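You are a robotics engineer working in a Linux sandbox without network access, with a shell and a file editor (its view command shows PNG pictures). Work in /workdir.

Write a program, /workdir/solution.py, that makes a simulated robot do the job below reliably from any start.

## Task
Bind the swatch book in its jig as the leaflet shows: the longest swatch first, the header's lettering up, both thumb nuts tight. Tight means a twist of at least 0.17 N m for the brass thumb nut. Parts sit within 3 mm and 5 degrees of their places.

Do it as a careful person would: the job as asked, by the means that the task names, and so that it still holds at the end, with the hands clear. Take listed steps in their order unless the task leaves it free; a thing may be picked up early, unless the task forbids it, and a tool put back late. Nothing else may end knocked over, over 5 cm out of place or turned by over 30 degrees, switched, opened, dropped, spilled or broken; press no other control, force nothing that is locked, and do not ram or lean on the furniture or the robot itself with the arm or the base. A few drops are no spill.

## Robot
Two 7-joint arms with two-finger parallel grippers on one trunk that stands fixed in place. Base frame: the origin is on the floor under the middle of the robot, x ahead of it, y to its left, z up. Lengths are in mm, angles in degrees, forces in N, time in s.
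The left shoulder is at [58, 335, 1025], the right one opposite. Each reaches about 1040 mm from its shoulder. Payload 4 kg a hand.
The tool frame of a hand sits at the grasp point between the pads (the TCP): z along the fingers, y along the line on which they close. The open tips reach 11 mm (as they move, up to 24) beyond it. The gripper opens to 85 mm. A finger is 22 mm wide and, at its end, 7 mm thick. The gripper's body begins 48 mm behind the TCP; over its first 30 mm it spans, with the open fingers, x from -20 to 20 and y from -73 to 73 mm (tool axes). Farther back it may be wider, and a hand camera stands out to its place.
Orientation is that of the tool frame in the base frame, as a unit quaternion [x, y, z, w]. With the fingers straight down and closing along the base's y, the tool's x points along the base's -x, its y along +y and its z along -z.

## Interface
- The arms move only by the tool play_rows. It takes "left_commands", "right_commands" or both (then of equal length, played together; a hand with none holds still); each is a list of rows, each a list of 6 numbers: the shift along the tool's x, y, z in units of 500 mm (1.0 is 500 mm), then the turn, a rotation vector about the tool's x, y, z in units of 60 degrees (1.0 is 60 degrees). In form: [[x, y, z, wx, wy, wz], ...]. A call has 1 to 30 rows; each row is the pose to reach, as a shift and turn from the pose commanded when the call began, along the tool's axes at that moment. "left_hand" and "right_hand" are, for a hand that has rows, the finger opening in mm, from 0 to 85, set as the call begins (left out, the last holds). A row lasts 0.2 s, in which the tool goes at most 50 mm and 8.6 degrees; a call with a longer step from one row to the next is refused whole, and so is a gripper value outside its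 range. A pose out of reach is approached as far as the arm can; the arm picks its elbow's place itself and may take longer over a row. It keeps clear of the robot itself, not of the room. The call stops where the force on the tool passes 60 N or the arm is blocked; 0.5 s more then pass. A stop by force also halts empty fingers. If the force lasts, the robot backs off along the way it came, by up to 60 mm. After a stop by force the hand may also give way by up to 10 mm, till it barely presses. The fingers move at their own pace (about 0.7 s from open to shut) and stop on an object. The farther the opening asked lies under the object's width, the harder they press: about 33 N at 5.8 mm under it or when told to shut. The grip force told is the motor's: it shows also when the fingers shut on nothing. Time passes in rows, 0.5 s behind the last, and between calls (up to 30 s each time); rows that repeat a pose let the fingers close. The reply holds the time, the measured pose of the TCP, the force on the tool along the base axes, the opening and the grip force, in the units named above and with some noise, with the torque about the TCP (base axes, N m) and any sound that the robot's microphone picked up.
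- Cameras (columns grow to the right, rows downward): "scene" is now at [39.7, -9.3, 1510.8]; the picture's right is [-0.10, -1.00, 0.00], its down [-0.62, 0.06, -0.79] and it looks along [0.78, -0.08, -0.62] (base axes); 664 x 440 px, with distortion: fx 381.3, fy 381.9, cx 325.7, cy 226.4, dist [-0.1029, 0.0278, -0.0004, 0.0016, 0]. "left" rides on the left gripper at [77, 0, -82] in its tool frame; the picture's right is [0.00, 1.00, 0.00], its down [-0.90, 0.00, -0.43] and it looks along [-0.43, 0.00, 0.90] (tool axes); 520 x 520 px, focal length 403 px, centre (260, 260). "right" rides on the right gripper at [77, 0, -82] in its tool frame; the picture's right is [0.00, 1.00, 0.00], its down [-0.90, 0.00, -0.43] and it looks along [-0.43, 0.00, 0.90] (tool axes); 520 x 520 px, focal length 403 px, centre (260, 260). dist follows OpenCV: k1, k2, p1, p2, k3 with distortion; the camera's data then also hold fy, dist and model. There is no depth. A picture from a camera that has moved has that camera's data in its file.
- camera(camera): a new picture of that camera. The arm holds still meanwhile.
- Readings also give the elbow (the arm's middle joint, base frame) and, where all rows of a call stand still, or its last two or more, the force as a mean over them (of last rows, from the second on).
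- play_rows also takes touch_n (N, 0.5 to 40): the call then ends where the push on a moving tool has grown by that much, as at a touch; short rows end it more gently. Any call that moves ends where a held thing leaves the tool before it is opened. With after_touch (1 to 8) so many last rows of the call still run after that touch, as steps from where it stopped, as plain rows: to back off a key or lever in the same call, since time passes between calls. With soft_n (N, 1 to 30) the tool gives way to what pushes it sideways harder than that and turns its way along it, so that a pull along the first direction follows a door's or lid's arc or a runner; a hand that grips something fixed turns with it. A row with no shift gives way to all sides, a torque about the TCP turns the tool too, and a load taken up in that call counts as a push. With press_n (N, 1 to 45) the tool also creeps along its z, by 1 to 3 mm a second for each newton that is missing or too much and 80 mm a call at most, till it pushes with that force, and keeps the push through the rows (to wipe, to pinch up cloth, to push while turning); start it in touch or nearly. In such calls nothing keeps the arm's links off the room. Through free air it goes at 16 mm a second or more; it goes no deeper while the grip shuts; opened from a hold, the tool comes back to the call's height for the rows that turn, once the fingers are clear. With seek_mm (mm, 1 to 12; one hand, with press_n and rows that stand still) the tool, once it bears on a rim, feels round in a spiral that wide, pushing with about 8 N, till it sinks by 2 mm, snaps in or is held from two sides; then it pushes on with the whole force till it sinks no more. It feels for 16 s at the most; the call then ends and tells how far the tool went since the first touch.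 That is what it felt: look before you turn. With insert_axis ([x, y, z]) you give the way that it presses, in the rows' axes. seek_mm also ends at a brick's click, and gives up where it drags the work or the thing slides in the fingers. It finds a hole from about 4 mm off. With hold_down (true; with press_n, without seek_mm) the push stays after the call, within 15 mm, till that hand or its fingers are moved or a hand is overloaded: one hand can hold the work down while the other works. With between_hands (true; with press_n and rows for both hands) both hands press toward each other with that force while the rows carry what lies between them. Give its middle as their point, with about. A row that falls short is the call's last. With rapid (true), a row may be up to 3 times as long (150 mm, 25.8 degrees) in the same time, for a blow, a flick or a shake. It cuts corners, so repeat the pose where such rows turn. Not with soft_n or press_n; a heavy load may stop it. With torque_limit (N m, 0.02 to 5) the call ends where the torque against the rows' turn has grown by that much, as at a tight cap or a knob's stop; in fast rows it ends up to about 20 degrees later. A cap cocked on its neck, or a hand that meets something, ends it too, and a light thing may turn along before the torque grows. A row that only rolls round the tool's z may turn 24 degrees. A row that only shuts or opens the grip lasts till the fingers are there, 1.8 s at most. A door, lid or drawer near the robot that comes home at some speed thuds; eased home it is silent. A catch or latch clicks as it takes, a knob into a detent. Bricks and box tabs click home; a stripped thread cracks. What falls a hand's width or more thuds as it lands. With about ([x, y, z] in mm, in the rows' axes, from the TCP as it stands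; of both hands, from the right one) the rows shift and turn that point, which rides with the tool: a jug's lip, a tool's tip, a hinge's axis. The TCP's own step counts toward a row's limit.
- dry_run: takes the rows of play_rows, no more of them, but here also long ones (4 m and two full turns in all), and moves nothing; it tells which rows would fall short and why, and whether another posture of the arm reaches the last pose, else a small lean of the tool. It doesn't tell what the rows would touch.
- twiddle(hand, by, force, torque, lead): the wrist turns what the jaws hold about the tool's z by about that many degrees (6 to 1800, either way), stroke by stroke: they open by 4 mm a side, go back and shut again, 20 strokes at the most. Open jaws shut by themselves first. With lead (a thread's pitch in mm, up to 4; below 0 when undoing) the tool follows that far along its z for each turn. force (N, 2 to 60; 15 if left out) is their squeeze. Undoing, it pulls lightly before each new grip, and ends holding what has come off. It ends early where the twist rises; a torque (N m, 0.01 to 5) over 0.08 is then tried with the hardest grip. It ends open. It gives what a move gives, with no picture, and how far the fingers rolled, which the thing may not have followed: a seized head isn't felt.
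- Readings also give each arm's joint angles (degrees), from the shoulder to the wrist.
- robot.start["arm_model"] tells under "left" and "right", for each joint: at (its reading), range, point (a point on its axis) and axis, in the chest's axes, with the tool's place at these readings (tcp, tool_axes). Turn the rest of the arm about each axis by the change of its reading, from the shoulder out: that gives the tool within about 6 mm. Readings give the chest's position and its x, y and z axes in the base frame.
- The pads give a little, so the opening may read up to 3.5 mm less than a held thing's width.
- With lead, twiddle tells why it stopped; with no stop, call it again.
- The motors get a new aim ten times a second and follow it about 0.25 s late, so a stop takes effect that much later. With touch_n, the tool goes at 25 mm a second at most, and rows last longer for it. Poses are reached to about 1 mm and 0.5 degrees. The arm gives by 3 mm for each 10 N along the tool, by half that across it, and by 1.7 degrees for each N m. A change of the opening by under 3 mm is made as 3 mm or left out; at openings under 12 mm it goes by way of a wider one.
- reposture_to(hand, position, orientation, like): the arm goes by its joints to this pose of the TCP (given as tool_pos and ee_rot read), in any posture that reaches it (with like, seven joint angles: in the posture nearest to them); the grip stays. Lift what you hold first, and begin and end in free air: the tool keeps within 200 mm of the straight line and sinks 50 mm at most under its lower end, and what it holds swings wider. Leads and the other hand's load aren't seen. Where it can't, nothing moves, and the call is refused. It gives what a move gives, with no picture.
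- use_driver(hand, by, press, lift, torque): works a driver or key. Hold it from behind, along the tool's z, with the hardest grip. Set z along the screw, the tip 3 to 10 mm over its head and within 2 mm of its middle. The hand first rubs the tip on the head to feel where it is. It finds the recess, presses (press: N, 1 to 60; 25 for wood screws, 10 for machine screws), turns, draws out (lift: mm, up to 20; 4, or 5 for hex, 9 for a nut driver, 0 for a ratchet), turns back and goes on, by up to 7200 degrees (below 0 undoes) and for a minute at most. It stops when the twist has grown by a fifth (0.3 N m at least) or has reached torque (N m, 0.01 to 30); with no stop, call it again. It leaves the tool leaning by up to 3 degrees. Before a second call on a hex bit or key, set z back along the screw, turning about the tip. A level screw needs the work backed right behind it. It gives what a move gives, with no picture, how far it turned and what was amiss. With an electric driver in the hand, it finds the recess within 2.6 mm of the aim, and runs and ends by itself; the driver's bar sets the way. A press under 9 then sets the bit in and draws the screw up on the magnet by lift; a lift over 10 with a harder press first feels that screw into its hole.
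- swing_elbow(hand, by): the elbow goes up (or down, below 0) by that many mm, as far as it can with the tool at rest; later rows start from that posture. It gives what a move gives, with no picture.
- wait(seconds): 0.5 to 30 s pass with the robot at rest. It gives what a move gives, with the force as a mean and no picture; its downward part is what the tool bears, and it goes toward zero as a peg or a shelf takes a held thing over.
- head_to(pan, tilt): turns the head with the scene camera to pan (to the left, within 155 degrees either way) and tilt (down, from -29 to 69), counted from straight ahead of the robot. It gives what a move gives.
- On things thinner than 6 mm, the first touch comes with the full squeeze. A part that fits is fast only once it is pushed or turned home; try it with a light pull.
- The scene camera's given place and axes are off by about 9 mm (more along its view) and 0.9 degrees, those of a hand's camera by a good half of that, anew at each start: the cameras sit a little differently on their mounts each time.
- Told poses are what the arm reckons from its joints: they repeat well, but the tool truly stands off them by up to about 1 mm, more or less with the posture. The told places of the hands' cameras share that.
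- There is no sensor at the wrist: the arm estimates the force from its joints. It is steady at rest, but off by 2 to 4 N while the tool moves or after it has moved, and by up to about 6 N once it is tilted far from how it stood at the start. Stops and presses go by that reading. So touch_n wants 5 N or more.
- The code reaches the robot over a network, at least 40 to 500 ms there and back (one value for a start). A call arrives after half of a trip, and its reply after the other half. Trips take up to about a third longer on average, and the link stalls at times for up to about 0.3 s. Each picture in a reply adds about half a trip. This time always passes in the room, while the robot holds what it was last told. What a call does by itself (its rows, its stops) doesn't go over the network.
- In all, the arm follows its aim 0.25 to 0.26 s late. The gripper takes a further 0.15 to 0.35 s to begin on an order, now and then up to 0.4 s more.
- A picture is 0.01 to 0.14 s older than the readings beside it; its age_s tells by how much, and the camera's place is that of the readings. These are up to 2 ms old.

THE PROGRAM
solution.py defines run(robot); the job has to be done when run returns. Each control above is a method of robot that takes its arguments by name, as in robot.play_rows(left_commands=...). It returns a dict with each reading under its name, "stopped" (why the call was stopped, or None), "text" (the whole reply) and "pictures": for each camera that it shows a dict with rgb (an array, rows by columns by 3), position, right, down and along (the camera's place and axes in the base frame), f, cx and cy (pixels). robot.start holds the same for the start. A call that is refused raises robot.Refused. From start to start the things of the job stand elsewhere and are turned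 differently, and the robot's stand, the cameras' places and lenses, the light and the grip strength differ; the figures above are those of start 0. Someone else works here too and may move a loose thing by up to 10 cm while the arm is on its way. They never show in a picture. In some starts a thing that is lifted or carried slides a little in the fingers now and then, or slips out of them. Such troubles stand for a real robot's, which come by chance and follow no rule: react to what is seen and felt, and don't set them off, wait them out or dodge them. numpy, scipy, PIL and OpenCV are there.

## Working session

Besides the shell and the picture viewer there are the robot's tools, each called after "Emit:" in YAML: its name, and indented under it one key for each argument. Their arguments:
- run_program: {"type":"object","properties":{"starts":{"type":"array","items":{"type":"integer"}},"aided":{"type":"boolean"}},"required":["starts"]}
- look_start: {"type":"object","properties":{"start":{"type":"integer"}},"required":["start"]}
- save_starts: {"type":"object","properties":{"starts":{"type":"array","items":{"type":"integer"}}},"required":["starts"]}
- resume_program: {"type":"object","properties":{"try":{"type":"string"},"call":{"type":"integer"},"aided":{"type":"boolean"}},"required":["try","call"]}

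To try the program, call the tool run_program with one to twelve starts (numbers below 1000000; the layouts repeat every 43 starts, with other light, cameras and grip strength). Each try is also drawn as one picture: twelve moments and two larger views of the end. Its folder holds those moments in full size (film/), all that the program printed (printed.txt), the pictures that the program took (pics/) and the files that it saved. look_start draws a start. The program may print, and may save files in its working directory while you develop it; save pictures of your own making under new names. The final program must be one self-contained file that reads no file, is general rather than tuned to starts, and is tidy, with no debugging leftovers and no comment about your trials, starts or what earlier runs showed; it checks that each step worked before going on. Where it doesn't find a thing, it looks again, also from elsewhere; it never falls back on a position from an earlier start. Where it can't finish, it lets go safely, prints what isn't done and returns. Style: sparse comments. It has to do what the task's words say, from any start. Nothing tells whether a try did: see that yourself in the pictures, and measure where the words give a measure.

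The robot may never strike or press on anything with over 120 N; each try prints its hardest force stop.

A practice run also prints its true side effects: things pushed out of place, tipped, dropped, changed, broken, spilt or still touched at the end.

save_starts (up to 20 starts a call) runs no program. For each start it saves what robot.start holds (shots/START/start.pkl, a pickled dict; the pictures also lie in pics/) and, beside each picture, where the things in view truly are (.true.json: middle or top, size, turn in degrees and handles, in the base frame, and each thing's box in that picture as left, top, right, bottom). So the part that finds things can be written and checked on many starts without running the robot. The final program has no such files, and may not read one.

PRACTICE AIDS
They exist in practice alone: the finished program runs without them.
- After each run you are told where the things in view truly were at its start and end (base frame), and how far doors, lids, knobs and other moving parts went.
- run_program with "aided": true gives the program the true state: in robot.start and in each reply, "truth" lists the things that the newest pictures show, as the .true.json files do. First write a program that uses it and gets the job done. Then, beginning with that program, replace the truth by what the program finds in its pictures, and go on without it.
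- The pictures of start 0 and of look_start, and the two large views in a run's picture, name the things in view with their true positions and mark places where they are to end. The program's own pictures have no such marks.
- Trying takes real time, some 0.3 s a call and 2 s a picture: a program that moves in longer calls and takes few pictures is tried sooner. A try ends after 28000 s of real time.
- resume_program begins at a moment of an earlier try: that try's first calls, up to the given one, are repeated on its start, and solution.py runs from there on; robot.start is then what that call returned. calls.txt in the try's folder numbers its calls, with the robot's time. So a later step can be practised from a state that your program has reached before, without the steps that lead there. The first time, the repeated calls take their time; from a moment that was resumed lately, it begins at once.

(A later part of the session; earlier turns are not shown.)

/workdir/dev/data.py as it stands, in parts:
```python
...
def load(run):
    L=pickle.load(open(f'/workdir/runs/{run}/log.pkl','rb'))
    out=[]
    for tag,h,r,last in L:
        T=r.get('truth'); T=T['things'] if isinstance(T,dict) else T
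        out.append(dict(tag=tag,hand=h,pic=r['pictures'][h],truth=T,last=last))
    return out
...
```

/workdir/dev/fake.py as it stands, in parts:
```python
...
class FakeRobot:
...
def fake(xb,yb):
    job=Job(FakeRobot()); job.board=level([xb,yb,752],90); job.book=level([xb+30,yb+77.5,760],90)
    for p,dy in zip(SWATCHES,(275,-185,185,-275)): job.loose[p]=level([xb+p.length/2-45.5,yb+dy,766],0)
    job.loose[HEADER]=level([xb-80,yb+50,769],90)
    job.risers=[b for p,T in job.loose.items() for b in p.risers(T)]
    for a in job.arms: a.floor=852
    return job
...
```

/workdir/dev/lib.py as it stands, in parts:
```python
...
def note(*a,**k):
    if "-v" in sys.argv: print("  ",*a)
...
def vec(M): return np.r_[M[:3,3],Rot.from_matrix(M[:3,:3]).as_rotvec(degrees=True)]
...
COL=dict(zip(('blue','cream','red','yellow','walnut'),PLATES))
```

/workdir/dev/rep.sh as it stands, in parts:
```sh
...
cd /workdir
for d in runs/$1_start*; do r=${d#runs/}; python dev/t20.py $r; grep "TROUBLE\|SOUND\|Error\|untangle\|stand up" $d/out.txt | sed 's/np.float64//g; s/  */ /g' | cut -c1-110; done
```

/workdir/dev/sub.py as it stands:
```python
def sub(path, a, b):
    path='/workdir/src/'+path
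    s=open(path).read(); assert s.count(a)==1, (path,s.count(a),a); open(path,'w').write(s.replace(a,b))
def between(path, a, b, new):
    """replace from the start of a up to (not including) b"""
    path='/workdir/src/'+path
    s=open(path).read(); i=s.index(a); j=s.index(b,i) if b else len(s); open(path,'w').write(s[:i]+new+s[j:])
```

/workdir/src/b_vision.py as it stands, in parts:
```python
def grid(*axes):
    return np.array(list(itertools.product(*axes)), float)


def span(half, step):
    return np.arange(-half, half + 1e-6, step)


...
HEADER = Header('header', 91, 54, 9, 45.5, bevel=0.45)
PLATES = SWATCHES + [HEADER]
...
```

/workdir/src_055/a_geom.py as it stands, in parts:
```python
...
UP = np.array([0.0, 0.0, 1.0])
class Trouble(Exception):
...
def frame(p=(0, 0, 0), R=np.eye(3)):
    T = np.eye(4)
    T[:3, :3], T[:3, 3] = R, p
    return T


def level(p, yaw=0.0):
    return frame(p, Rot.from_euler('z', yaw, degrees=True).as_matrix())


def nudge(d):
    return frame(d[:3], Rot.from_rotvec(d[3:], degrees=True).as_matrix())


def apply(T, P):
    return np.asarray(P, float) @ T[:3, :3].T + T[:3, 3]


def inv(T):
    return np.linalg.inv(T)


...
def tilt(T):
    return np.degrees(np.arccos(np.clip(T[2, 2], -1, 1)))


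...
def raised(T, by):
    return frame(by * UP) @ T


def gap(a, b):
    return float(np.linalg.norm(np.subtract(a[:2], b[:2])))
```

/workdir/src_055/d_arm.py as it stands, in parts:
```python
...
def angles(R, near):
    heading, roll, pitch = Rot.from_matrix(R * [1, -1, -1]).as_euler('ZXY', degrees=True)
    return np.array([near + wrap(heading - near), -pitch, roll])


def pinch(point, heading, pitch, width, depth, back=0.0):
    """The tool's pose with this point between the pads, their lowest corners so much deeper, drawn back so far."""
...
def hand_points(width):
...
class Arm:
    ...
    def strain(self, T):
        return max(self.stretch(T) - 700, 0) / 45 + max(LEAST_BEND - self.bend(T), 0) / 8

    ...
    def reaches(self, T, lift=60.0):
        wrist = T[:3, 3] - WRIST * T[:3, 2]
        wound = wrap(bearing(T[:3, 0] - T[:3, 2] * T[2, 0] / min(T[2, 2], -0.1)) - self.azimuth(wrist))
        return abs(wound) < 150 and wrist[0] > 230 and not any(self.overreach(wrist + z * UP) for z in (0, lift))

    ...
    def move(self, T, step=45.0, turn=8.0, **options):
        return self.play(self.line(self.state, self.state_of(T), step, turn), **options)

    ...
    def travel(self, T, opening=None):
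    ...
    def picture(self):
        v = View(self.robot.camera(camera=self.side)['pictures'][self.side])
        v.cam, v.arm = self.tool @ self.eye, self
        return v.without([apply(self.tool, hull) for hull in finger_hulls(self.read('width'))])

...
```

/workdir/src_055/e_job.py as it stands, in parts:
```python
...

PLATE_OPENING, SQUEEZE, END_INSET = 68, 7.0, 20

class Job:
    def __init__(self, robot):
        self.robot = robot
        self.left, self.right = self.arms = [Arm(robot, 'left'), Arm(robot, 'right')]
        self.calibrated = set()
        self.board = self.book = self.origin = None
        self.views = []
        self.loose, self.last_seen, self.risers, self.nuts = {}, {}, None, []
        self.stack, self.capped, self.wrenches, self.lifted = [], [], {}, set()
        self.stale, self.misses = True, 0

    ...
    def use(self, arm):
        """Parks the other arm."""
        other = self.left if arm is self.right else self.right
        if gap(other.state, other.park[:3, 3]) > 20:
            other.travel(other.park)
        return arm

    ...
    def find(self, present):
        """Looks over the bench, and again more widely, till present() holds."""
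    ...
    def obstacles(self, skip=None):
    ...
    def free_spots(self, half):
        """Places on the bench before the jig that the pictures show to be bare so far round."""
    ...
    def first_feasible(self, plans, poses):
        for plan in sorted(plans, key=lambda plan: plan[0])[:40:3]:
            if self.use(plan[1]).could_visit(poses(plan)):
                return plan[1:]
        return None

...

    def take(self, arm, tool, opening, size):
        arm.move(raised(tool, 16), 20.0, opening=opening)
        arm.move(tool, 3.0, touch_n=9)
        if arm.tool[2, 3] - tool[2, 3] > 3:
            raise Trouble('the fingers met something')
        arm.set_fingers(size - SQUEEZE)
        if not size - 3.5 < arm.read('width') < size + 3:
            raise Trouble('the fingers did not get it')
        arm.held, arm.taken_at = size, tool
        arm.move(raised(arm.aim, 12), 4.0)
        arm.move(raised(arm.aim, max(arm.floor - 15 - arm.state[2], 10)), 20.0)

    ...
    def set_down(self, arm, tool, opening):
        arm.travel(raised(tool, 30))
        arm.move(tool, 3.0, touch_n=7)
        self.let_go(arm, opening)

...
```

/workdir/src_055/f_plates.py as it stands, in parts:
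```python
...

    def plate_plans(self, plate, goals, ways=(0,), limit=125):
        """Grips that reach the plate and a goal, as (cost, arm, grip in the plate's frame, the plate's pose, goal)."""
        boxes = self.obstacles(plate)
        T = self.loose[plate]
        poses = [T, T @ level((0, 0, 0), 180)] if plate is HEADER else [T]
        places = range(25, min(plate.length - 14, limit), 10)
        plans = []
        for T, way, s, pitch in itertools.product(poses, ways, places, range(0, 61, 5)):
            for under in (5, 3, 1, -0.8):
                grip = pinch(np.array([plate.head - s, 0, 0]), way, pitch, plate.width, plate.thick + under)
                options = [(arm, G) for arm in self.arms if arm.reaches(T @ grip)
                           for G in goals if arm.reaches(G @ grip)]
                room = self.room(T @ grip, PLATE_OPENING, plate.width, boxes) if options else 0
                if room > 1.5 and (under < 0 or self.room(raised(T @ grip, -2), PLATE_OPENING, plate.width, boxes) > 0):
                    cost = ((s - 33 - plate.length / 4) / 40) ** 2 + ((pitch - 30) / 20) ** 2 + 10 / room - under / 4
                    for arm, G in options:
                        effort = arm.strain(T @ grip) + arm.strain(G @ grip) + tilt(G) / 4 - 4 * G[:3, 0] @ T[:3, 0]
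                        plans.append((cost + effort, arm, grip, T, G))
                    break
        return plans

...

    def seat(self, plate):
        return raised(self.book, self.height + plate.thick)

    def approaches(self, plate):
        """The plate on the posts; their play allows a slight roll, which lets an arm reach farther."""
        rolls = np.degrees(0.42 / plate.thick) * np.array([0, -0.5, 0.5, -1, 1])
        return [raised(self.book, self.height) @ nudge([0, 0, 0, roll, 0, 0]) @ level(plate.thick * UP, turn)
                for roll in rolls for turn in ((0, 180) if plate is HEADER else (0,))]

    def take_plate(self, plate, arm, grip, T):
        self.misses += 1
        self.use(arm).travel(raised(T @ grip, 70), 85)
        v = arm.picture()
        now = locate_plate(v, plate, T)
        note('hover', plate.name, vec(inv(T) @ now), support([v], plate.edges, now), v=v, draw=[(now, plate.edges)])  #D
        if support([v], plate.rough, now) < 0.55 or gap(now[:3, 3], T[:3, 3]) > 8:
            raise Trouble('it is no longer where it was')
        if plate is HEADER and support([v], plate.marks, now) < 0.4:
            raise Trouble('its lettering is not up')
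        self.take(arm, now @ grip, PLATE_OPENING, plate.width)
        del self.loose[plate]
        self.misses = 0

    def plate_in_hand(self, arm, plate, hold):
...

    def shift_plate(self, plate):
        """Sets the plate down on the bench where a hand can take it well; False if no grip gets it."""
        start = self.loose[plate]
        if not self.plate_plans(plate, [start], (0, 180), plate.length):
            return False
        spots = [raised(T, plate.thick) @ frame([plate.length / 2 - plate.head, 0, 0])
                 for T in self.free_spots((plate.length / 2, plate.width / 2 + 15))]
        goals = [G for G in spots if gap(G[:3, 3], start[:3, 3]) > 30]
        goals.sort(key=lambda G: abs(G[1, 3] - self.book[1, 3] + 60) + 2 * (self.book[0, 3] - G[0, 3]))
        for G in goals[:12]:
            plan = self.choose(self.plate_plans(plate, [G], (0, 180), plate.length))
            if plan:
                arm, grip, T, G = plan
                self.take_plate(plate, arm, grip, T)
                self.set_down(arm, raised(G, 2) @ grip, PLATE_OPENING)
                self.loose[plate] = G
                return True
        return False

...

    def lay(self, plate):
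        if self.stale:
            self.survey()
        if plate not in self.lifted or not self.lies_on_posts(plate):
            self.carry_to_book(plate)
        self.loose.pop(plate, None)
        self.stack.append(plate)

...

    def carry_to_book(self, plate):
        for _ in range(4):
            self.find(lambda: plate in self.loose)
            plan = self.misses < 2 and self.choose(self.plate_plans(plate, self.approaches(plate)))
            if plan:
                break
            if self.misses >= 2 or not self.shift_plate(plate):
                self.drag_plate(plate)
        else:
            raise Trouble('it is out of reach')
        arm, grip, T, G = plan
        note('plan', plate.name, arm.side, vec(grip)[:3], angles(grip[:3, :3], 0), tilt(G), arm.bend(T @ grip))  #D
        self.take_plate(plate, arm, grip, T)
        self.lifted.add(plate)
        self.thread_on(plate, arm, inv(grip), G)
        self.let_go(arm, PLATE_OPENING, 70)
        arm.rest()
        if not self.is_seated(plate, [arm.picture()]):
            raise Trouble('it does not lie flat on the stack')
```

```bash
cd /workdir/dev && python - <<'EOF'
from sub import *
sub('e_job.py','PLATE_OPENING, SQUEEZE, END_INSET = 68, 7.0, 20','PLATE_OPENING, NARROW_OPENING, SQUEEZE = 68, 62, 7.0')
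sub('e_job.py','self.stale, self.misses = True, 0','self.stale, self.misses = True, []')
sub('e_job.py','''    def take(self, arm, tool, opening, size):
        arm.move(raised(tool, 16), 20.0, opening=opening)
''','''    def take(self, arm, tool, opening, size, normal=UP):
        arm.move(frame(16 * normal) @ tool, 20.0, opening=opening)
''')
between('f_plates.py','    def plate_plans','    def seat(','''    def plate_grips(self, plate):
        """Deep grips from behind the holes, as (cost, the plate's pose, grip in its frame, opening)."""
        T, boxes, grips = self.loose[plate], self.obstacles(plate), []
        poses = [T, T @ level((0, 0, 0), 180)] if plate is HEADER else [T]
        for T, s, pitch in itertools.product(poses, range(25, min(plate.length - 14, 125), 10), range(0, 61, 5)):
            for under in (5, 3, 1, -0.8):
                grip = pinch(np.array([plate.head - s, 0, 0]), 0, pitch, plate.width, plate.thick + under)
                room = self.room(T @ grip, PLATE_OPENING, plate.width, boxes)
                if room > 1.5 and (under < 0 or self.room(raised(T @ grip, -2), PLATE_OPENING, plate.width, boxes) > 0):
                    cost = ((s - 33 - plate.length / 4) / 40) ** 2 + ((pitch - 30) / 20) ** 2 + 10 / room - under / 4
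                    grips.append((cost, T, grip, PLATE_OPENING))
                    break
        return grips

    def close_grips(self, plate):
        """Grips for a plate that lies awkwardly: narrow, shallow if need be, and rolled less than the plate is."""
        T, boxes, grips = self.loose[plate], self.obstacles(plate), []
        sag = np.degrees(np.arcsin(T[2, 1]))
        rolls = [roll for roll in span(16, 8) if abs(sag + roll) < abs(sag) + 1]
        for along, way, pitch, roll, side in grid(span((plate.length - 30) // 30 * 15, 15), (0, 180), range(0, 61, 10),
                                                  rolls, span(1.5, 1.5)):
            centre = nudge([plate.head - plate.length / 2 + along, side, 0, roll, 0, 0])
            for bite in (1.5, 2.5, 3.5, 5, 7):
                depth = bite + plate.width / 2 * abs(np.sin(np.radians(roll)))
                grip = centre @ pinch(0 * UP, way, pitch, plate.width, depth)
                reached = any(arm.reaches(T @ grip) for arm in self.arms)
                room = self.room(T @ grip, NARROW_OPENING, plate.width, boxes) if reached else 0
                if room < 0.3:
                    break
                cost = (along / 30) ** 2 + (10 + pitch / 2) / bite + 2 / (room + 0.5) + abs(roll) / 8 + abs(side)
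                grips.append((cost, T, grip, NARROW_OPENING))
        return sorted(grips, key=lambda grip: grip[0])[:400]

    def choose(self, grips, goals):
        """The best grip with which an arm reaches the plate and a goal, as (arm, pose, goal, grip, opening)."""
        plans = []
        for (cost, T, grip, opening), arm in itertools.product(grips, self.arms):
            if arm.reaches(T @ grip):
                cost += arm.strain(T @ grip) + 5 * sum(gap(p, apply(T @ grip, 20 * UP)) < 12 for p in self.misses)
                plans += [(cost + arm.strain(G @ grip) + tilt(G) / 4 - 4 * G[:3, 0] @ T[:3, 0], arm, T, G, grip, opening)
                          for G in goals if arm.reaches(G @ grip)]
        return self.first_feasible(plans, lambda plan: [pose @ plan[4] for pose in plan[2:4]])

''')
between('f_plates.py','    def take_plate','        v = arm.picture()','''    def take_plate(self, plate, arm, T, grip, opening):
        self.use(arm).travel(raised(T @ grip, 70), 85)
''')
sub('f_plates.py','''        self.take(arm, now @ grip, PLATE_OPENING, plate.width)
        del self.loose[plate]
        self.misses = 0
''','''        self.misses.append(apply(now @ grip, 20 * UP))
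        self.take(arm, now @ grip, opening, plate.width, now[:3, 2])
        del self.loose[plate]
        self.misses.clear()
''')
between('f_plates.py','    def shift_plate','    def lay(','''    def shift_plate(self, plate):
        """Sets the plate down on the bench, where a hand can take it well."""
        start, grips = self.loose[plate], self.close_grips(plate)
        spots = self.free_spots((plate.length / 2, plate.width / 2 + 15)) if grips else []
        goals = [raised(T, plate.thick) @ frame([plate.length / 2 - plate.head, 0, 0]) for T in spots]
        goals.sort(key=lambda G: abs(G[1, 3] - self.book[1, 3] + 60) + 2 * (self.book[0, 3] - G[0, 3]))
        for G in [G for G in goals if gap(G[:3, 3], start[:3, 3]) > 30][:12]:
            plan = self.choose(grips, [G])
            if plan:
                arm, T, G, grip, opening = plan
                note('shift', plate.name, arm.side, vec(inv(self.book) @ T), vec(grip)[:3], angles(grip[:3, :3], 0), G[:3, 3])  #D
                self.take_plate(plate, arm, T, grip, opening)
                self.set_down(arm, raised(G, 2) @ grip, PLATE_OPENING)
                self.loose[plate] = G
                return
        raise Trouble('no grip gets it where it lies')

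''')
between('f_plates.py','    def carry_to_book','        note(\'plan\'','''    def carry_to_book(self, plate):
        for _ in range(3):
            self.find(lambda: plate in self.loose)
            plan = len(self.misses) < 2 and self.choose(self.plate_grips(plate), self.approaches(plate))
            if plan:
                break
            self.shift_plate(plate)
        else:
            raise Trouble('it is out of reach')
        arm, T, G, grip, opening = plan
''')
sub('f_plates.py','''        self.take_plate(plate, arm, grip, T)
        self.lifted''','''        self.take_plate(plate, arm, T, grip, opening)
        self.lifted''')
EOF
awk 'length>120' ../src/*.py | grep -v '#D$'
cat > t41.py <<'EOF'
from fake import *
import time
for d in pickle.load(open('drops.pkl','rb')):
    p=COL[d['name']]; L={q:d['loose'][q.length] for q in PLATES if q.length in d['loose']}
    if p not in L: continue
    job=Job(FakeRobot()); job.board,job.book,job.risers,job.nuts=d['board'],d['book'],d['risers'],d['nuts']; job.stack=PLATES[:d['stack']]
    job.last_seen=dict(fake(*job.board[:2,3]).loose); job.loose=L; job.last_seen.update(L)
    for a in job.arms: a.floor=852
    job.first_feasible=lambda plans,poses: min(plans,key=lambda p:p[0]) if plans else None
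    if gap(L[p][:3,3],job.book[:3,3])<5: continue
    t0=time.time()
    if job.choose(job.plate_grips(p),job.approaches(p)): continue
    t1=time.time(); G=job.close_grips(p); t2=time.time()
    S=job.board@frame([20,205+42,-12+p.thick])@frame([p.length/2-p.head,0,0])
    pl=job.choose(G,[S]); s=''
    if pl:
        c,arm,T,_,grip,o=pl; P=apply(grip,hand_points(54)); 
        s=f"{c:.1f} {arm.side} x {apply(grip,20*UP)[0]-p.head+p.length/2:.0f} {angles(grip[:3,:3],0).round(0)} bite {-P[P[:,1]>0,2].min():.1f} {-P[P[:,1]<0,2].min():.1f} room {job.room(T@grip,62,54,job.obstacles(p)):.1f}"
    print(d['run'][:3],d['run'][-3:],d['k'],d['name'],vec(inv(job.book)@L[p]).round(0),len(G),s,f'{t1-t0:.1f}s {t2-t1:.1f}s {time.time()-t2:.1f}s')
EOF
time python t41.py
```

```text
                plans += [(cost + arm.strain(G @ grip) + tilt(G) / 4 - 4 * G[:3, 0] @ T[:3, 0], arm, T, G, grip, opening)
054 861 1 blue [-6. 31.  6.  0.  0.  1.] 400 -1.0 right x 0 [0. 0. 0.] bite 5.0 5.0 room 1.5 1.3s 5.4s 0.1s
054 862 3 red [-15.  46.  12. -29.  -1.  -0.] 399 2.4 left x -45 [0. 0. 0.] bite 2.5 2.5 room 9.9 0.1s 3.8s 0.1s
054 863 3 red [-31.  50.   8. -25.   0.  -0.] 172 1.3 left x -30 [0. 0. 0.] bite 2.5 2.5 room 5.6 0.1s 3.2s 0.1s
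054 864 2 cream [-10.  48.   5. -17.   0.  -1.] 400 0.4 left x -30 [0. 0. 0.] bite 3.5 3.5 room 3.4 0.1s 3.3s 0.1s
054 865 1 blue [-10.  46.   4. -13.  -0.  -0.] 400 -1.4 right x -15 [0. 0. 0.] bite 5.0 5.0 room 5.3 0.1s 6.2s 0.1s
054 866 3 cream [-11.  45.   6. -19.  -0.   0.] 400 0.2 left x -30 [0. 0. 0.] bite 3.5 3.5 room 5.5 0.1s 3.4s 0.1s
054 867 2 cream [ -9.  46.   7. -18.   0.  -0.] 400 -0.6 right x -30 [0. 0. 0.] bite 5.0 5.0 room 4.8 0.3s 3.9s 0.1s
054 868 1 blue [-2. 31.  6. -0.  0. -1.] 400 1.8 left x -8 [-180.   20.   -0.] bite 5.0 5.0 room 0.9 0.9s 2.2s 0.1s
054 869 2 cream [-22.  57.   1. -12.   0.   1.] 178 4.8 left x -15 [0. 0. 0.] bite 1.5 1.5 room 0.6 0.1s 2.1s 0.0s
054 870 2 cream [-11.  43.  12.   0.   0.  -0.] 400 -0.6 right x 0 [0. 0. 0.] bite 5.0 5.0 room 1.1 0.9s 3.7s 0.1s
054 871 4 yellow [-49.  48.  12. -34.  -0.   1.] 97 4.6 left x -24 [-180.   10.   -0.] bite 2.5 2.5 room 2.0 0.1s 1.5s 0.0s
055 860 10 walnut [ 59.  51.  14. -38.   5. -15.] 226 4.4 left x -30 [0. 0. 8.] bite 2.4 10.9 room 2.3 0.1s 1.3s 0.0s
055 860 11 walnut [ 60.  52.   7. -13.   3. -28.] 205 1.0 left x -30 [0. 0. 0.] bite 5.0 5.0 room 0.8 0.1s 1.8s 0.1s
055 860 12 walnut [ 55.  56.   4.  -8.   2. -36.] 331 -0.1 left x -30 [0. 0. 0.] bite 7.0 7.0 room 2.4 0.4s 1.7s 0.1s
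055 861 5 yellow [-36.  46.  12. -36.   0.  -0.] 11 8.1 left x -45 [0. 0. 8.] bite 1.4 9.9 room 2.6 0.1s 0.8s 0.0s
055 861 7 yellow [-37.  51.  10. -31.  -0.   2.] 13 6.7 left x -45 [0. 0. 0.] bite 1.5 1.5 room 6.1 0.1s 1.9s 0.0s
055 861 10 yellow [-40.  54.   5. -16.   0.   2.] 0  0.1s 2.5s 0.0s
055 861 14 yellow [-42.  55.   2. -12.   0.   3.] 0  0.1s 2.3s 0.0s
055 861 16 walnut [-45.  73.   5.  11.   1.  -0.] 400 -0.3 left x 15 [ 0.  0. -8.] bite 15.4 6.9 room 1.5 0.2s 3.2s 0.1s
055 862 6 red [-21.  38.  12. -35.   0.   0.] 400 1.7 left x 0 [0. 0. 8.] bite 2.4 10.9 room 2.3 0.1s 3.5s 0.2s
055 862 8 red [-25.  44.  10. -28.  -0.   3.] 400 0.1 left x -30 [0. 0. 0.] bite 3.5 3.5 room 7.4 0.1s 4.2s 0.1s
055 863 4 red [-29.  51.   8. -24.   0.   0.] 236 1.4 left x -30 [0. 0. 0.] bite 2.5 2.5 room 5.2 0.1s 3.6s 0.1s
055 863 7 red [-33.  57.   2. -11.  -0.   2.] 0  0.1s 2.5s 0.0s
055 863 11 red [-41.  61.  -3.  -0.   0.   1.] 0  0.5s 1.1s 0.0s
055 863 12 red [-52.  63.  -3.  -0.   0.  -2.] 0  0.5s 1.1s 0.0s
055 864 2 cream [-11.  48.   5. -16.   1.   0.] 400 -0.2 left x -30 [0. 0. 0.] bite 5.0 5.0 room 2.1 0.2s 5.1s 0.1s
055 864 6 cream [-15.  48.   5. -17.  -0.   2.] 400 0.4 left x -30 [0. 0. 0.] bite 3.5 3.5 room 3.5 0.1s 3.8s 0.1s
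055 865 1 blue [-11.  47.   5. -16.   0.  -0.] 400 -0.7 right x -15 [0. 0. 0.] bite 3.5 3.5 room 8.7 0.1s 6.3s 0.1s
055 865 2 cream [-13.  35.  10. -27.  -0.   1.] 400 -0.4 left x 0 [0. 0. 0.] bite 3.5 3.5 room 2.3 0.1s 7.3s 0.2s
055 865 7 walnut [-60.  55.  15. -39.  -2.   3.] 400 1.2 left x 30 [0. 0. 0.] bite 2.5 2.5 room 9.0 0.1s 2.6s 0.2s
real	2m23.984s
user	2m22.379s
sys	0m1.512s
```

```bash
cd /workdir/dev && python - <<'EOF'
from sub import *
sub('f_plates.py','''                plans += [(cost + arm.strain(G @ grip) + tilt(G) / 4 - 4 * G[:3, 0] @ T[:3, 0], arm, T, G, grip, opening)
                          for G in goals if arm.reaches(G @ grip)]
''','''                for G in goals:
                    if arm.reaches(G @ grip):
                        effort = arm.strain(G @ grip) + tilt(G) / 4 - 4 * G[:3, 0] @ T[:3, 0]
                        plans.append((cost + effort, arm, T, G, grip, opening))
''')
EOF
cd .. && awk 'length>120' src/*.py | grep -v '#D$'; dev/build.sh dev/x_drop.py
```

```text
1802 solution.py
```

Emit:
run_program:
  starts: [861,862,863,864,865,869]
  aided: true

```text
start 861: the program ran to its end; ended at 688 s after 436 calls; force stops 0; side effects: none; picture: runs/056_start861/film.png
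truly, at the start (base frame, mm): blue linen swatch middle [650.0, 195.0, 763.0], turned 180.0 degrees; cream linen swatch middle [650.0, -265.0, 763.0], turned 180.0 degrees; red linen swatch middle [650.0, 105.0, 763.0], turned 180.0 degrees; yellow linen swatch middle [650.0, -355.0, 763.0], turned 180.0 degrees; walnut header middle [570.0, -30.0, 764.0], turned -90.0 degrees; brass thumb nut middle [535.0, 121.0, 759.0], turned -32.0 degrees; brass thumb nut middle [744.0, -333.0, 759.0], turned -142.0 degrees; binding jig middle [650.0, -80.0, 750.0], turned -90.0 degrees; swatch book back middle [680.0, -80.0, 778.0], turned -90.0 degrees
truly, at the end (base frame, mm): blue linen swatch middle [681.0, -70.0, 763.0], turned -90.0 degrees; cream linen swatch middle [681.0, -53.0, 769.0], turned -90.0 degrees; red linen swatch middle [680.0, -35.0, 775.0], turned -90.0 degrees; yellow linen swatch middle [680.0, -18.0, 781.0], turned -91.0 degrees; walnut header middle [680.0, -3.0, 788.0], turned -90.0 degrees; brass thumb nut middle [535.0, 121.0, 759.0], turned -32.0 degrees; brass thumb nut middle [744.0, -333.0, 759.0], turned -142.0 degrees; seat foam middle [830.0, 600.0, 772.0]; bare seat pad middle [830.0, 600.0, 747.0], turned -94.0 degrees
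225 mm swatch None
190 mm swatch None
155 mm swatch None
120 mm swatch None
header None

start 862: the program ran to its end; ended at 844 s after 436 calls; force stops 0; side effects: none; picture: runs/056_start862/film.png
truly, at the start (base frame, mm): blue linen swatch middle [650.0, 145.0, 763.0], turned 180.0 degrees; cream linen swatch middle [650.0, -315.0, 763.0], turned 180.0 degrees; red linen swatch middle [650.0, 55.0, 763.0], turned 180.0 degrees; yellow linen swatch middle [650.0, -405.0, 763.0], turned 180.0 degrees; walnut header middle [570.0, -80.0, 764.0], turned -90.0 degrees; brass thumb nut middle [550.0, -153.0, 759.0], turned 86.0 degrees; brass thumb nut middle [536.0, 20.0, 759.0], turned -35.0 degrees; binding jig middle [650.0, -130.0, 750.0], turned -90.0 degrees; swatch book back middle [680.0, -130.0, 778.0], turned -90.0 degrees
truly, at the end (base frame, mm): blue linen swatch middle [681.0, -120.0, 763.0], turned -90.0 degrees; cream linen swatch middle [681.0, -103.0, 769.0], turned -90.0 degrees; red linen swatch middle [681.0, -85.0, 775.0], turned -90.0 degrees; yellow linen swatch middle [680.0, -69.0, 781.0], turned -90.0 degrees; walnut header middle [681.0, -53.0, 788.0], turned -90.0 degrees; brass thumb nut middle [550.0, -153.0, 759.0], turned 86.0 degrees; brass thumb nut middle [535.0, 20.0, 759.0], turned -36.0 degrees; seat foam middle [830.0, 550.0, 772.0]; bare seat pad middle [830.0, 550.0, 747.0], turned -94.0 degrees
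225 mm swatch None
190 mm swatch None
155 mm swatch None
120 mm swatch None
header None

start 863: the program ran to its end; ended at 716 s after 439 calls; force stops 0; side effects: none; picture: runs/056_start863/film.png
truly, at the start (base frame, mm): blue linen swatch middle [650.0, 295.0, 763.0], turned 180.0 degrees; cream linen swatch middle [650.0, -165.0, 763.0], turned 180.0 degrees; red linen swatch middle [650.0, 205.0, 763.0], turned 180.0 degrees; yellow linen swatch middle [650.0, -255.0, 763.0], turned 180.0 degrees; walnut header middle [570.0, 70.0, 764.0], turned -90.0 degrees; brass thumb nut middle [489.0, -27.0, 749.0], turned 168.0 degrees; brass thumb nut middle [617.0, -56.0, 759.0], turned 91.0 degrees; binding jig middle [650.0, 20.0, 750.0], turned -90.0 degrees; swatch book back middle [680.0, 20.0, 778.0], turned -90.0 degrees
truly, at the end (base frame, mm): blue linen swatch middle [680.0, 30.0, 763.0], turned -90.0 degrees; cream linen swatch middle [681.0, 48.0, 769.0], turned -88.0 degrees; red linen swatch middle [679.0, 64.0, 775.0], turned -90.0 degrees; yellow linen swatch middle [679.0, 82.0, 781.0], turned -90.0 degrees; walnut header middle [680.0, 96.0, 788.0], turned 90.0 degrees; brass thumb nut middle [489.0, -27.0, 749.0], turned 168.0 degrees; brass thumb nut middle [617.0, -56.0, 759.0], turned 91.0 degrees; seat foam middle [830.0, 700.0, 772.0]; bare seat pad middle [830.0, 700.0, 747.0], turned -94.0 degrees
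225 mm swatch None
190 mm swatch None
155 mm swatch None
120 mm swatch None
header None

start 864: the program ran to its end; ended at 605 s after 346 calls; force stops 0; side effects: none; picture: runs/056_start864/film.png
truly, at the start (base frame, mm): blue linen swatch middle [700.0, 195.0, 763.0], turned 180.0 degrees; cream linen swatch middle [700.0, -265.0, 763.0], turned 180.0 degrees; red linen swatch middle [700.0, 105.0, 763.0], turned 180.0 degrees; yellow linen swatch middle [700.0, -355.0, 763.0], turned 180.0 degrees; walnut header middle [620.0, -30.0, 764.0], turned -90.0 degrees; brass thumb nut middle [558.0, -76.0, 759.0], turned 110.0 degrees; brass thumb nut middle [569.0, -206.0, 759.0], turned 36.0 degrees; binding jig middle [700.0, -80.0, 750.0], turned -90.0 degrees; swatch book back middle [730.0, -80.0, 778.0], turned -90.0 degrees
truly, at the end (base frame, mm): blue linen swatch middle [730.0, -70.0, 763.0], turned -90.0 degrees; cream linen swatch middle [730.0, -53.0, 769.0], turned -90.0 degrees; red linen swatch middle [730.0, -35.0, 775.0], turned -90.0 degrees; yellow linen swatch middle [671.0, -104.0, 759.0], turned -88.0 degrees; walnut header middle [620.0, -30.0, 764.0], turned -90.0 degrees; brass thumb nut middle [558.0, -76.0, 759.0], turned 110.0 degrees; brass thumb nut middle [569.0, -206.0, 759.0], turned 36.0 degrees
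225 mm swatch None
190 mm swatch None
155 mm swatch None
120 mm swatch no grip gets it where it lies

start 865: the program ran to its end; ended at 393 s after 201 calls; force stops 0; side effects: none; picture: runs/056_start865/film.png
truly, at the start (base frame, mm): blue linen swatch middle [750.0, 195.0, 763.0], turned 180.0 degrees; cream linen swatch middle [750.0, -265.0, 763.0], turned 180.0 degrees; red linen swatch middle [750.0, 105.0, 763.0], turned 180.0 degrees; yellow linen swatch middle [750.0, -355.0, 763.0], turned 180.0 degrees; walnut header middle [670.0, -30.0, 764.0], turned -90.0 degrees; brass thumb nut middle [640.0, 118.0, 759.0], turned 127.0 degrees; brass thumb nut middle [654.0, -383.0, 759.0], turned 8.0 degrees; binding jig middle [750.0, -80.0, 750.0], turned -90.0 degrees; swatch book back middle [780.0, -80.0, 778.0], turned -90.0 degrees
truly, at the end (base frame, mm): blue linen swatch middle [537.0, -183.0, 743.0], turned -89.0 degrees; cream linen swatch middle [750.0, -265.0, 763.0], turned 180.0 degrees; red linen swatch middle [750.0, 105.0, 763.0], turned 180.0 degrees; yellow linen swatch middle [750.0, -355.0, 763.0], turned 180.0 degrees; walnut header middle [670.0, -30.0, 764.0], turned -90.0 degrees; brass thumb nut middle [640.0, 118.0, 759.0], turned 127.0 degrees; brass thumb nut middle [654.0, -383.0, 759.0], turned 8.0 degrees
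225 mm swatch the fingers met something

start 869: the program ran to its end; ended at 667 s after 371 calls; force stops 0; side effects: none; picture: runs/056_start869/film.png
truly, at the start (base frame, mm): blue linen swatch middle [650.0, 195.0, 763.0], turned 180.0 degrees; cream linen swatch middle [650.0, -265.0, 763.0], turned 180.0 degrees; red linen swatch middle [650.0, 105.0, 763.0], turned 180.0 degrees; yellow linen swatch middle [650.0, -355.0, 763.0], turned 180.0 degrees; walnut header middle [570.0, -30.0, 764.0], turned -90.0 degrees; brass thumb nut middle [501.0, -26.0, 759.0], turned -27.0 degrees; brass thumb nut middle [596.0, -207.0, 759.0], turned -80.0 degrees; binding jig middle [650.0, -80.0, 750.0], turned -90.0 degrees; swatch book back middle [680.0, -80.0, 778.0], turned -90.0 degrees
truly, at the end (base frame, mm): blue linen swatch middle [680.0, -70.0, 763.0], turned -90.0 degrees; cream linen swatch middle [680.0, -54.0, 769.0], turned -90.0 degrees; red linen swatch middle [681.0, -35.0, 775.0], turned -90.0 degrees; yellow linen swatch middle [680.0, -18.0, 781.0], turned -90.0 degrees; walnut header middle [679.0, -3.0, 788.0], turned -90.0 degrees; brass thumb nut middle [501.0, -26.0, 759.0], turned -27.0 degrees; brass thumb nut middle [596.0, -207.0, 759.0], turned -80.0 degrees; seat foam middle [830.0, 600.0, 772.0]; bare seat pad middle [830.0, 600.0, 747.0], turned -94.0 degrees
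225 mm swatch None
190 mm swatch None
155 mm swatch None
120 mm swatch None
header None
```

```bash
cd /workdir; for s in 861 862 863 864 865 869; do echo == $s; grep "DROP\|shift\|TROUBLE\|RESULT\|SAVED\|Error" runs/056_start$s/out.txt | sed 's/np.float64//g; s/  */ /g' | cut -c1-150; done; echo; grep -v SOUND runs/056_start865/out.txt | sed 's/np.float64//g; s/  */ /g' | cut -c1-220 | tail -42
```

```text
== 861
54 t93 DROP: 225 mm swatch 26 [665.9 -69.5 834.8 90.14 29.92 -0.12]
56 t96 TROUBLE: dropped
82 t134 SAVED: 1 False {225: (([645.63, 0.25, 766.28, 0. , 0. , 97.03]), (0.0001655374410869472))}
83 t134 shift: 225 mm swatch right [ 3.76 34.23 6.64 -0. -0. 6.89] [-67. 0. 15.33] [0. 0. 0.] [402.57 -52.86 745.65]
128 t206 RESULT: 225 mm swatch None
139 t227 DROP: 190 mm swatch 22 [680.37 -64.91 833.46 89.84 20.05 0.06]
141 t230 TROUBLE: dropped
166 t267 SAVED: 2 False {190: (([680.18, -3.18, 771.43, 0. , 0. , 89.79]), (0.00021580891698036466))}
172 t277 RESULT: 190 mm swatch None
182 t292 DROP: 155 mm swatch 7 [637.32 58.49 850.74 22.43 34.97 -0.06]
184 t295 TROUBLE: dropped
207 t330 SAVED: 3 False {155: (([674.78, 82.09, 771.96, -14.8 , -4.22, 23.84]), (15.273870269417479))}
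236 t374 RESULT: 155 mm swatch None
247 t395 DROP: 120 mm swatch 26 [647.24 -61.56 836.31 89.95 19.97 0.05]
249 t398 TROUBLE: dropped
275 t436 SAVED: 4 False {120: (([633.22, -39.39, 771.8 , -27.5 , -27.53, 87.2 ]), (35.10648209223503))}
277 t443 shift: 120 mm swatch left [-36.04 47.07 12.16 -35.11 -0.03 0.31] [-59.5 -3.46 13.93] [0. 0. 8.] [402.56 -65.36 745.65]
326 t518 RESULT: 120 mm swatch None
339 t544 DROP: header 5 [598.82 16.04 850.54 -90.1 29.97 -0.08]
341 t547 TROUBLE: dropped
363 t576 SAVED: 5 False {91: (([606.11, 12.38, 762.18, -0. , 0. , 89.13]), (0.00015422139496920108))}
365 t584 shift: header left [16.05 74.62 2.54 -0. -0. -0.79] [-30. 0. 13.33] [0. 0. 0.] [402.56 -79.86 748.65]
375 t602 TROUBLE: it slipped out of the fingers
399 t636 SAVED: 6 False {91: (([ 423.42, -105.24, 748.62, 0. , -0. , -75.93]), (0.0004126721785913259))}
432 t678 RESULT: header None
== 862
54 t110 DROP: 225 mm swatch 6 [648.91 85.1 851.11 20.01 29.84 -0. ]
56 t114 TROUBLE: dropped
80 t159 SAVED: 1 False {225: (([709.34, 106.96, 769.29, -6.56, 1.26, 18.51]), (6.651984257352263))}
109 t216 RESULT: 225 mm swatch None
120 t239 DROP: 190 mm swatch 16 [ 636.75 -172.99 850.81 67.66 20.12 0.09]
122 t243 TROUBLE: dropped
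146 t284 SAVED: 2 False {190: (([ 656.92, -118.01, 798.57, 6.43, -15.84, 67.04]), (16.130426105991976))}
173 t330 RESULT: 190 mm swatch None
186 t360 DROP: 155 mm swatch 25 [ 647.65 -120. 836.11 90.39 29.91 -0.13]
188 t364 TROUBLE: dropped
215 t412 SAVED: 3 False {155: (([641.59, -75.32, 772.69, -27.83, -27.95, 87.24]), (35.57978878109375))}
217 t425 shift: 155 mm swatch left [-21.08 38.67 13.47 -35.58 0.06 -0.02] [-32. -1.96 13.93] [0. 0. 8.] [401.25 -98.3 745.22]
223 t439 TROUBLE: the fingers met something
248 t483 SAVED: 4 False {155: (([641.08, -76.2 , 772.17, -27.94, -27.95, 87.24]), (35.648973488240756))}
250 t493 shift: 155 mm swatch left [-21.95 39.18 12.96 -35.65 0.13 0. ] [-47. -3.32 12.94] [0. 0. 8.] [401.25 -98.3 745.22]
255 t506 TROUBLE: the fingers met something
280 t550 SAVED: 5 False {155: (([640.7 , -76. , 772.02, -28. , -28.03, 87.35]), (35.728957889202206))}
282 t558 shift: 155 mm swatch left [-21.75 39.55 12.8 -35.73 0.12 0.12] [-62. -1.96 13.93] [-180. -0. -8.] [401.25 -98.3 745.22]
323 t638 RESULT: 155 mm swatch None
333 t660 DROP: 120 mm swatch 11 [ 640.42 -292.77 851.06 36.11 20.03 -0.03]
335 t664 TROUBLE: dropped
359 t708 SAVED: 6 False {120: (([ 657.08, -281.24, 768.41, 12.01, 4.77, 36.09]), (12.706457604786324))}
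389 t756 RESULT: 120 mm swatch None
398 t774 DROP: header 16 [680.75 -67.81 833.36 90.02 29.99 0.01]
400 t778 TROUBLE: dropped
427 t826 SAVED: 7 False {91: (([679.53, -53.07, 792.18, -0. , 0. , -90.25]), (0.0002581306646297317))}
433 t836 RESULT: header None
== 863
53 t90 DROP: 225 mm swatch 6 [651.85 227.96 850.68 22.45 10.04 -0.3 ]
55 t93 TROUBLE: dropped
76 t119 SAVED: 1 False {225: (([707.17, 251.23, 771.91, -0. , 0. , 20.58]), (0.0017665146189997664))}
111 t169 RESULT: 225 mm swatch None
122 t192 DROP: 190 mm swatch 27 [679.18 33.51 834.19 90.05 25.03 -0.05]
124 t196 TROUBLE: dropped
150 t232 SAVED: 2 False {190: (([679.42, 95.45, 798.5 , 2.32, -12.36, 89.87]), (11.323273702131958))}
167 t268 RESULT: 190 mm swatch None
183 t300 DROP: 155 mm swatch 20 [647.8 30.2 837.2 89.8 35.08 -0.11]
185 t303 TROUBLE: dropped
211 t341 SAVED: 3 False {155: (([637.64, 75.29, 769.54, -23.47, -23.74, 89.19]), (30.015949826225256))}
213 t350 shift: 155 mm swatch left [-23.04 42.79 9.54 -30.02 -0.22 1.62] [-77. -1.96 13.93] [-180. -0. -8.] [402.47 131.98 746. ]
258 t422 RESULT: 155 mm swatch None
269 t442 DROP: 120 mm swatch 20 [636.33 -5.15 850.68 79.83 19.89 -0.09]
271 t445 TROUBLE: dropped
294 t481 SAVED: 4 False {120: (([619.72, 23.23, 771.37, -23.82, -20.45, 71.6 ]), (29.333264795336152))}
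296 t490 shift: 120 mm swatch left [-72.85 59.96 11.37 -29.35 2.21 -16.22] [-29.5 -1.96 13.93] [0. 0. 8.] [402.46 114.48 746. ]
344 t559 RESULT: 120 mm swatch None
356 t586 DROP: header 15 [661.57 127.28 837.35 -89.79 29.96 -0.16]
358 t590 TROUBLE: dropped
382 t621 SAVED: 5 False {91: (([621.43, 120.68, 763.71, 10.04, -7.31, -93.72]), (11.072914209561793))}
384 t628 shift: header left [ 24.96 57.92 3.71 -2.61 16.77 174.98] [-34.85 -0. 18.43] [-180. 10. -0.] [402.43 59.98 749. ]
436 t708 RESULT: header None
== 864
53 t96 DROP: 225 mm swatch 9 [697.5 112.28 850.91 26.75 34.95 -0.07]
55 t100 TROUBLE: dropped
77 t136 SAVED: 1 False {225: (([753.97, 141.57, 771.8 , 0. , 0. , 26.29]), (0.0016157588998733747))}
111 t191 RESULT: 225 mm swatch None
122 t212 DROP: 190 mm swatch 19 [685.92 -99.61 850.76 78.64 25.04 0.11]
124 t216 TROUBLE: dropped
147 t254 SAVED: 2 False {190: (([694.93, -38.6 , 769.91, -11.44, -12.48, 78.7 ]), (15.618339797226525))}
179 t300 RESULT: 190 mm swatch None
190 t319 DROP: 155 mm swatch 5 [687.47 58.7 851.06 22.83 34.97 -0.23]
192 t323 TROUBLE: dropped
214 t361 SAVED: 3 False {155: (([723.24, 81.6 , 771.15, -14.63, -3.93, 24.17]), (15.03800293225863))}
242 t407 RESULT: 155 mm swatch None
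254 t430 DROP: 120 mm swatch 19 [ 686.72 -122.18 850.66 74.76 24.93 0.03]
256 t433 TROUBLE: dropped
278 t473 SAVED: 4 False {120: (([670.12, -88.61, 759.59, -7.06, -7.04, 92.2 ]), (8.93133255143262))}
278 t473 TROUBLE: no grip gets it where it lies
300 t513 SAVED: 5 False {120: (([669.82, -89.12, 761.4 , -9.52, -9.15, 92.02]), (11.820327912464093))}
300 t513 TROUBLE: no grip gets it where it lies
321 t553 SAVED: 6 False {120: (([669.91, -89.06, 760.22, -7.89, -8.17, 92.1 ]), (10.171930398871286))}
321 t553 TROUBLE: no grip gets it where it lies
342 t593 SAVED: 7 False {120: (([669.8 , -88.87, 760.42, -7.79, -7.68, 92.19]), (9.79372285411054))}
342 t593 TROUBLE: no grip gets it where it lies
344 t601 RESULT: 120 mm swatch no grip gets it where it lies
== 865
56 t107 DROP: 225 mm swatch 28 [735.4 -81.2 837.5 89.73 45. 0.2 ]
58 t110 TROUBLE: dropped
84 t153 SAVED: 1 False {225: (([732.62, -15.75, 763.72, -14.26, -13.63, 88.87]), (17.788516071379448))}
85 t153 shift: 225 mm swatch right [-12.24 47.72 3.18 -17.78 0.4 -0.35] [-82. -1.5 17.83] [0. 0. 0.] [502.69 -54. 746.54]
91 t176 TROUBLE: the fingers did not get it
118 t221 SAVED: 2 False {225: (([732.47, -15.57, 763.32, -12.52, -11.88, 89.3 ]), (15.546873330142125))}
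119 t221 shift: 225 mm swatch right [-12.07 47.87 2.78 -15.54 0.41 -0.1 ] [-97. 0. 17.83] [0. 0. 0.] [502.69 -54. 746.54]
125 t246 TROUBLE: the fingers did not get it
151 t289 SAVED: 3 False {225: (([733.45, -15.26, 764.35, -12.84, -12.77, 90.55]), (16.266007851623044))}
152 t289 shift: 225 mm swatch right [-11.76 46.89 3.81 -16.27 0.05 1.2 ] [-112. 0. 16.83] [0. 0. 0.] [502.69 -54. 746.54]
161 t320 TROUBLE: it slipped out of the fingers
187 t362 SAVED: 4 False {225: (([506.88, -53.48, 752.04, 0. , 0. , 89.5 ]), (0.00016194490509742026))}
193 t378 TROUBLE: the fingers met something
198 t385 RESULT: 225 mm swatch the fingers met something
== 869
54 t107 DROP: 225 mm swatch 19 [638.1 -31.8 849.8 74.88 29.87 -0.26]
56 t111 TROUBLE: dropped
79 t152 SAVED: 1 False {225: (([649.97, 32.18, 771.22, -1.92, -6.22, 76.09]), (6.038636479477052))}
104 t196 RESULT: 225 mm swatch None
115 t220 DROP: 190 mm swatch 19 [636.52 -98.68 849.14 78.67 19.83 -0. ]
117 t224 TROUBLE: dropped
139 t263 SAVED: 2 False {190: (([634.37, -33.16, 767.35, -9.76, -10.56, 85.93]), (13.063142619708293))}
169 t312 RESULT: 190 mm swatch None
181 t340 DROP: 155 mm swatch 12 [635.7 -17.1 850.1 59.86 34.92 0.03]
183 t344 TROUBLE: dropped
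206 t385 SAVED: 3 False {155: (([643.92, 38.18, 776.8 , -0. , -0. , 73.33]), (0.0003250927445783259))}
235 t433 RESULT: 155 mm swatch None
245 t454 DROP: 120 mm swatch 15 [ 637.86 -167.95 849.44 59.96 20.11 -0. ]
247 t458 TROUBLE: dropped
269 t498 SAVED: 4 False {120: (([ 648.41, -152.7 , 778.48, 9.82, -1.88, 62. ]), (9.516138161898775))}
301 t546 RESULT: 120 mm swatch None
310 t560 DROP: header 3 [582.63 -51.47 849.49 90.14 30. -0.04]
312 t564 TROUBLE: dropped
334 t604 SAVED: 5 False {91: (([582.41, -37.55, 768.31, -0. , -0. , 90.46]), (5.212915641671153e-05))}
368 t658 RESULT: header None

43 t75 posts: [-1.47 -0.66 3.02 -0. -0. -0.58] 760.54 0.81 [v1]
43 t75 survey: [749.79 -80.09 752.54 0. -0. 90.21] [780.34 -3.5 760.54 0. -0. 90.01] {155: ([781.26, 105.47, 764.88, -0. , 0. , -0.04]), 225: ([816.09, 195.12, 765.36, 0. , 0. , 0.07]), 91: ([669.14, -30.1 , 766.6 , 0. ,
44 t75 dry: every row is in reach
44 t75 plan: 225 mm swatch right [-66.1 0. 11.15] [ 0. 45. 0.] 0.00 29.47
45 t85 swing: right 35.38 18.58 [57.3, 75.0, 39.8, 33.5, -3.5, 45.8, -53.5]
46 t87 swung: [305.1, -9.0, 1143.0] [53.5, 73.4, 22.9, 33.0, 17.0, 46.4, -60.9] [-0.32 -0.23 0.4 0.04 0.07 -0.13] head pan, tilt: [-8.1, 47.1]
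47 t87 hover: 225 mm swatch [ 1.48 -0.08 0.81 0. -0. -0.02] 1.00 [v2]
53 t99 swing: right 33.52 35.27 [3.5, 59.6, -37.8, 72.2, 29.1, 18.8, 10.8]
54 t102 swung: [389.8, -246.9, 1272.1] [15.0, 54.2, -12.7, 72.9, -30.4, 18.9, 56.3] [ 0.12 0.3 -0.21 -0.02 0.15 -0.04] head pan, tilt: [-8.1, 47.1]
55 t105 swing: right 29.88 18.96 [-7.0, 70.7, -29.7, 46.0, -18.9, 64.3, 94.7]
56 t107 swung: [450.9, -350.0, 1180.2] [-2.1, 68.5, -13.8, 46.3, -35.2, 67.5, 101.3] [-0.12 -0.47 0.22 0.05 0. 0.2 ] head pan, tilt: [-8.1, 47.1]
56 t107 DROP: 225 mm swatch 28 [735.4 -81.2 837.5 89.73 45. 0.2 ]
58 t110 TROUBLE: dropped
84 t153 survey: [749.79 -80.09 752.54 0. -0. 90.21] [780.34 -3.5 760.54 0. -0. 90.01] {155: ([781.17, 105.42, 765.03, -0. , 0. , 0.03]), 225: ([732.62, -15.75, 763.72, -14.26, -13.63, 88.87]), 91: ([668.75, -30.25, 766.1
84 t153 SAVED: 1 False {225: (([732.62, -15.75, 763.72, -14.26, -13.63, 88.87]), (17.788516071379448))}
85 t153 dry: every row is in reach
85 t153 shift: 225 mm swatch right [-12.24 47.72 3.18 -17.78 0.4 -0.35] [-82. -1.5 17.83] [0. 0. 0.] [502.69 -54. 746.54]
88 t171 hover: 225 mm swatch [-0.06 -1.03 0.15 5.3 -0.71 0. ] 1.00 [v3]
91 t176 TROUBLE: the fingers did not get it
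108 t207 swing: left 26.16 18.00 [-7.0, 33.4, 45.1, 71.2, -23.0, 84.2, 19.4]
109 t209 swung: [264.1, 397.1, 1386.1] [-16.6, 30.3, 26.4, 70.8, -13.0, 81.7, 11.7] [ 0.45 0.32 -0.5 0.04 0.07 -0.01] head pan, tilt: [-8.1, 47.1]
118 t221 survey: [749.79 -80.09 752.54 0. -0. 90.21] [780.34 -3.5 760.54 0. -0. 90.01] {155: ([781.56, 105.61, 764.94, -0. , 0. , 0. ]), 225: ([732.47, -15.57, 763.32, -12.52, -11.88, 89.3 ]), 91: ([669.09, -30.08, 766.7
118 t221 SAVED: 2 False {225: (([732.47, -15.57, 763.32, -12.52, -11.88, 89.3 ]), (15.546873330142125))}
119 t221 dry: every row is in reach
119 t221 shift: 225 mm swatch right [-12.07 47.87 2.78 -15.54 0.41 -0.1 ] [-97. 0. 17.83] [0. 0. 0.] [502.69 -54. 746.54]
122 t241 hover: 225 mm swatch [-0.33 -0.67 0.49 2.87 -0.55 -0.01] 1.00 [v4]
125 t246 TROUBLE: the fingers did not get it
151 t289 survey: [749.79 -80.09 752.54 0. -0. 90.21] [780.34 -3.5 760.54 0. -0. 90.01] {155: ([781.21, 105.48, 764.67, -0. , 0. , -0.04]), 91: ([668.81, -30.03, 766.79, -0. , -0. , 90.05]), 190: ([ 799.95, -264.68, 766.0
151 t289 SAVED: 3 False {225: (([733.45, -15.26, 764.35, -12.84, -12.77, 90.55]), (16.266007851623044))}
152 t289 dry: every row is in reach
152 t289 shift: 225 mm swatch right [-11.76 46.89 3.81 -16.27 0.05 1.2 ] [-112. 0. 16.83] [0. 0. 0.] [502.69 -54. 746.54]
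155 t309 hover: 225 mm swatch [-0.04 -1.17 -0.22 3.01 0. 0. ] 1.00 [v5]
161 t320 stop: right ['stopped in row 13 (right hand): the held thing left the tool; the commanded pose is now the measured one']
161 t320 TROUBLE: it slipped out of the fingers
187 t362 survey: [749.79 -80.09 752.54 0. -0. 90.21] [780.34 -3.5 760.54 0. -0. 90.01] {155: ([781.44, 105.71, 764.99, -0. , 0. , -0.07]), 91: ([669.05, -29.95, 767.12, 0. , 0. , -89.92]), 190: ([ 800.31, -265.01, 766.28
187 t362 SAVED: 4 False {225: (([506.88, -53.48, 752.04, 0. , 0. , 89.5 ]), (0.00016194490509742026))}
188 t362 dry: every row is in reach
188 t362 plan: 225 mm swatch right [-54.93 0. 13.64] [ 0. 40. -0.] 0.00 15.11
191 t374 hover: 225 mm swatch [ 2.05 1.67 -6.31 0. -0. 0.59] 1.00 [v6]
193 t378 stop: right ["stopped in row 6 (right hand): the force on the tool changed by as much as was asked; the commanded pose now lies on the row's line, as far along as the tool got"]
193 t378 TROUBLE: the fingers met something
198 t385 RESULT: 225 mm swatch the fingers met something
```

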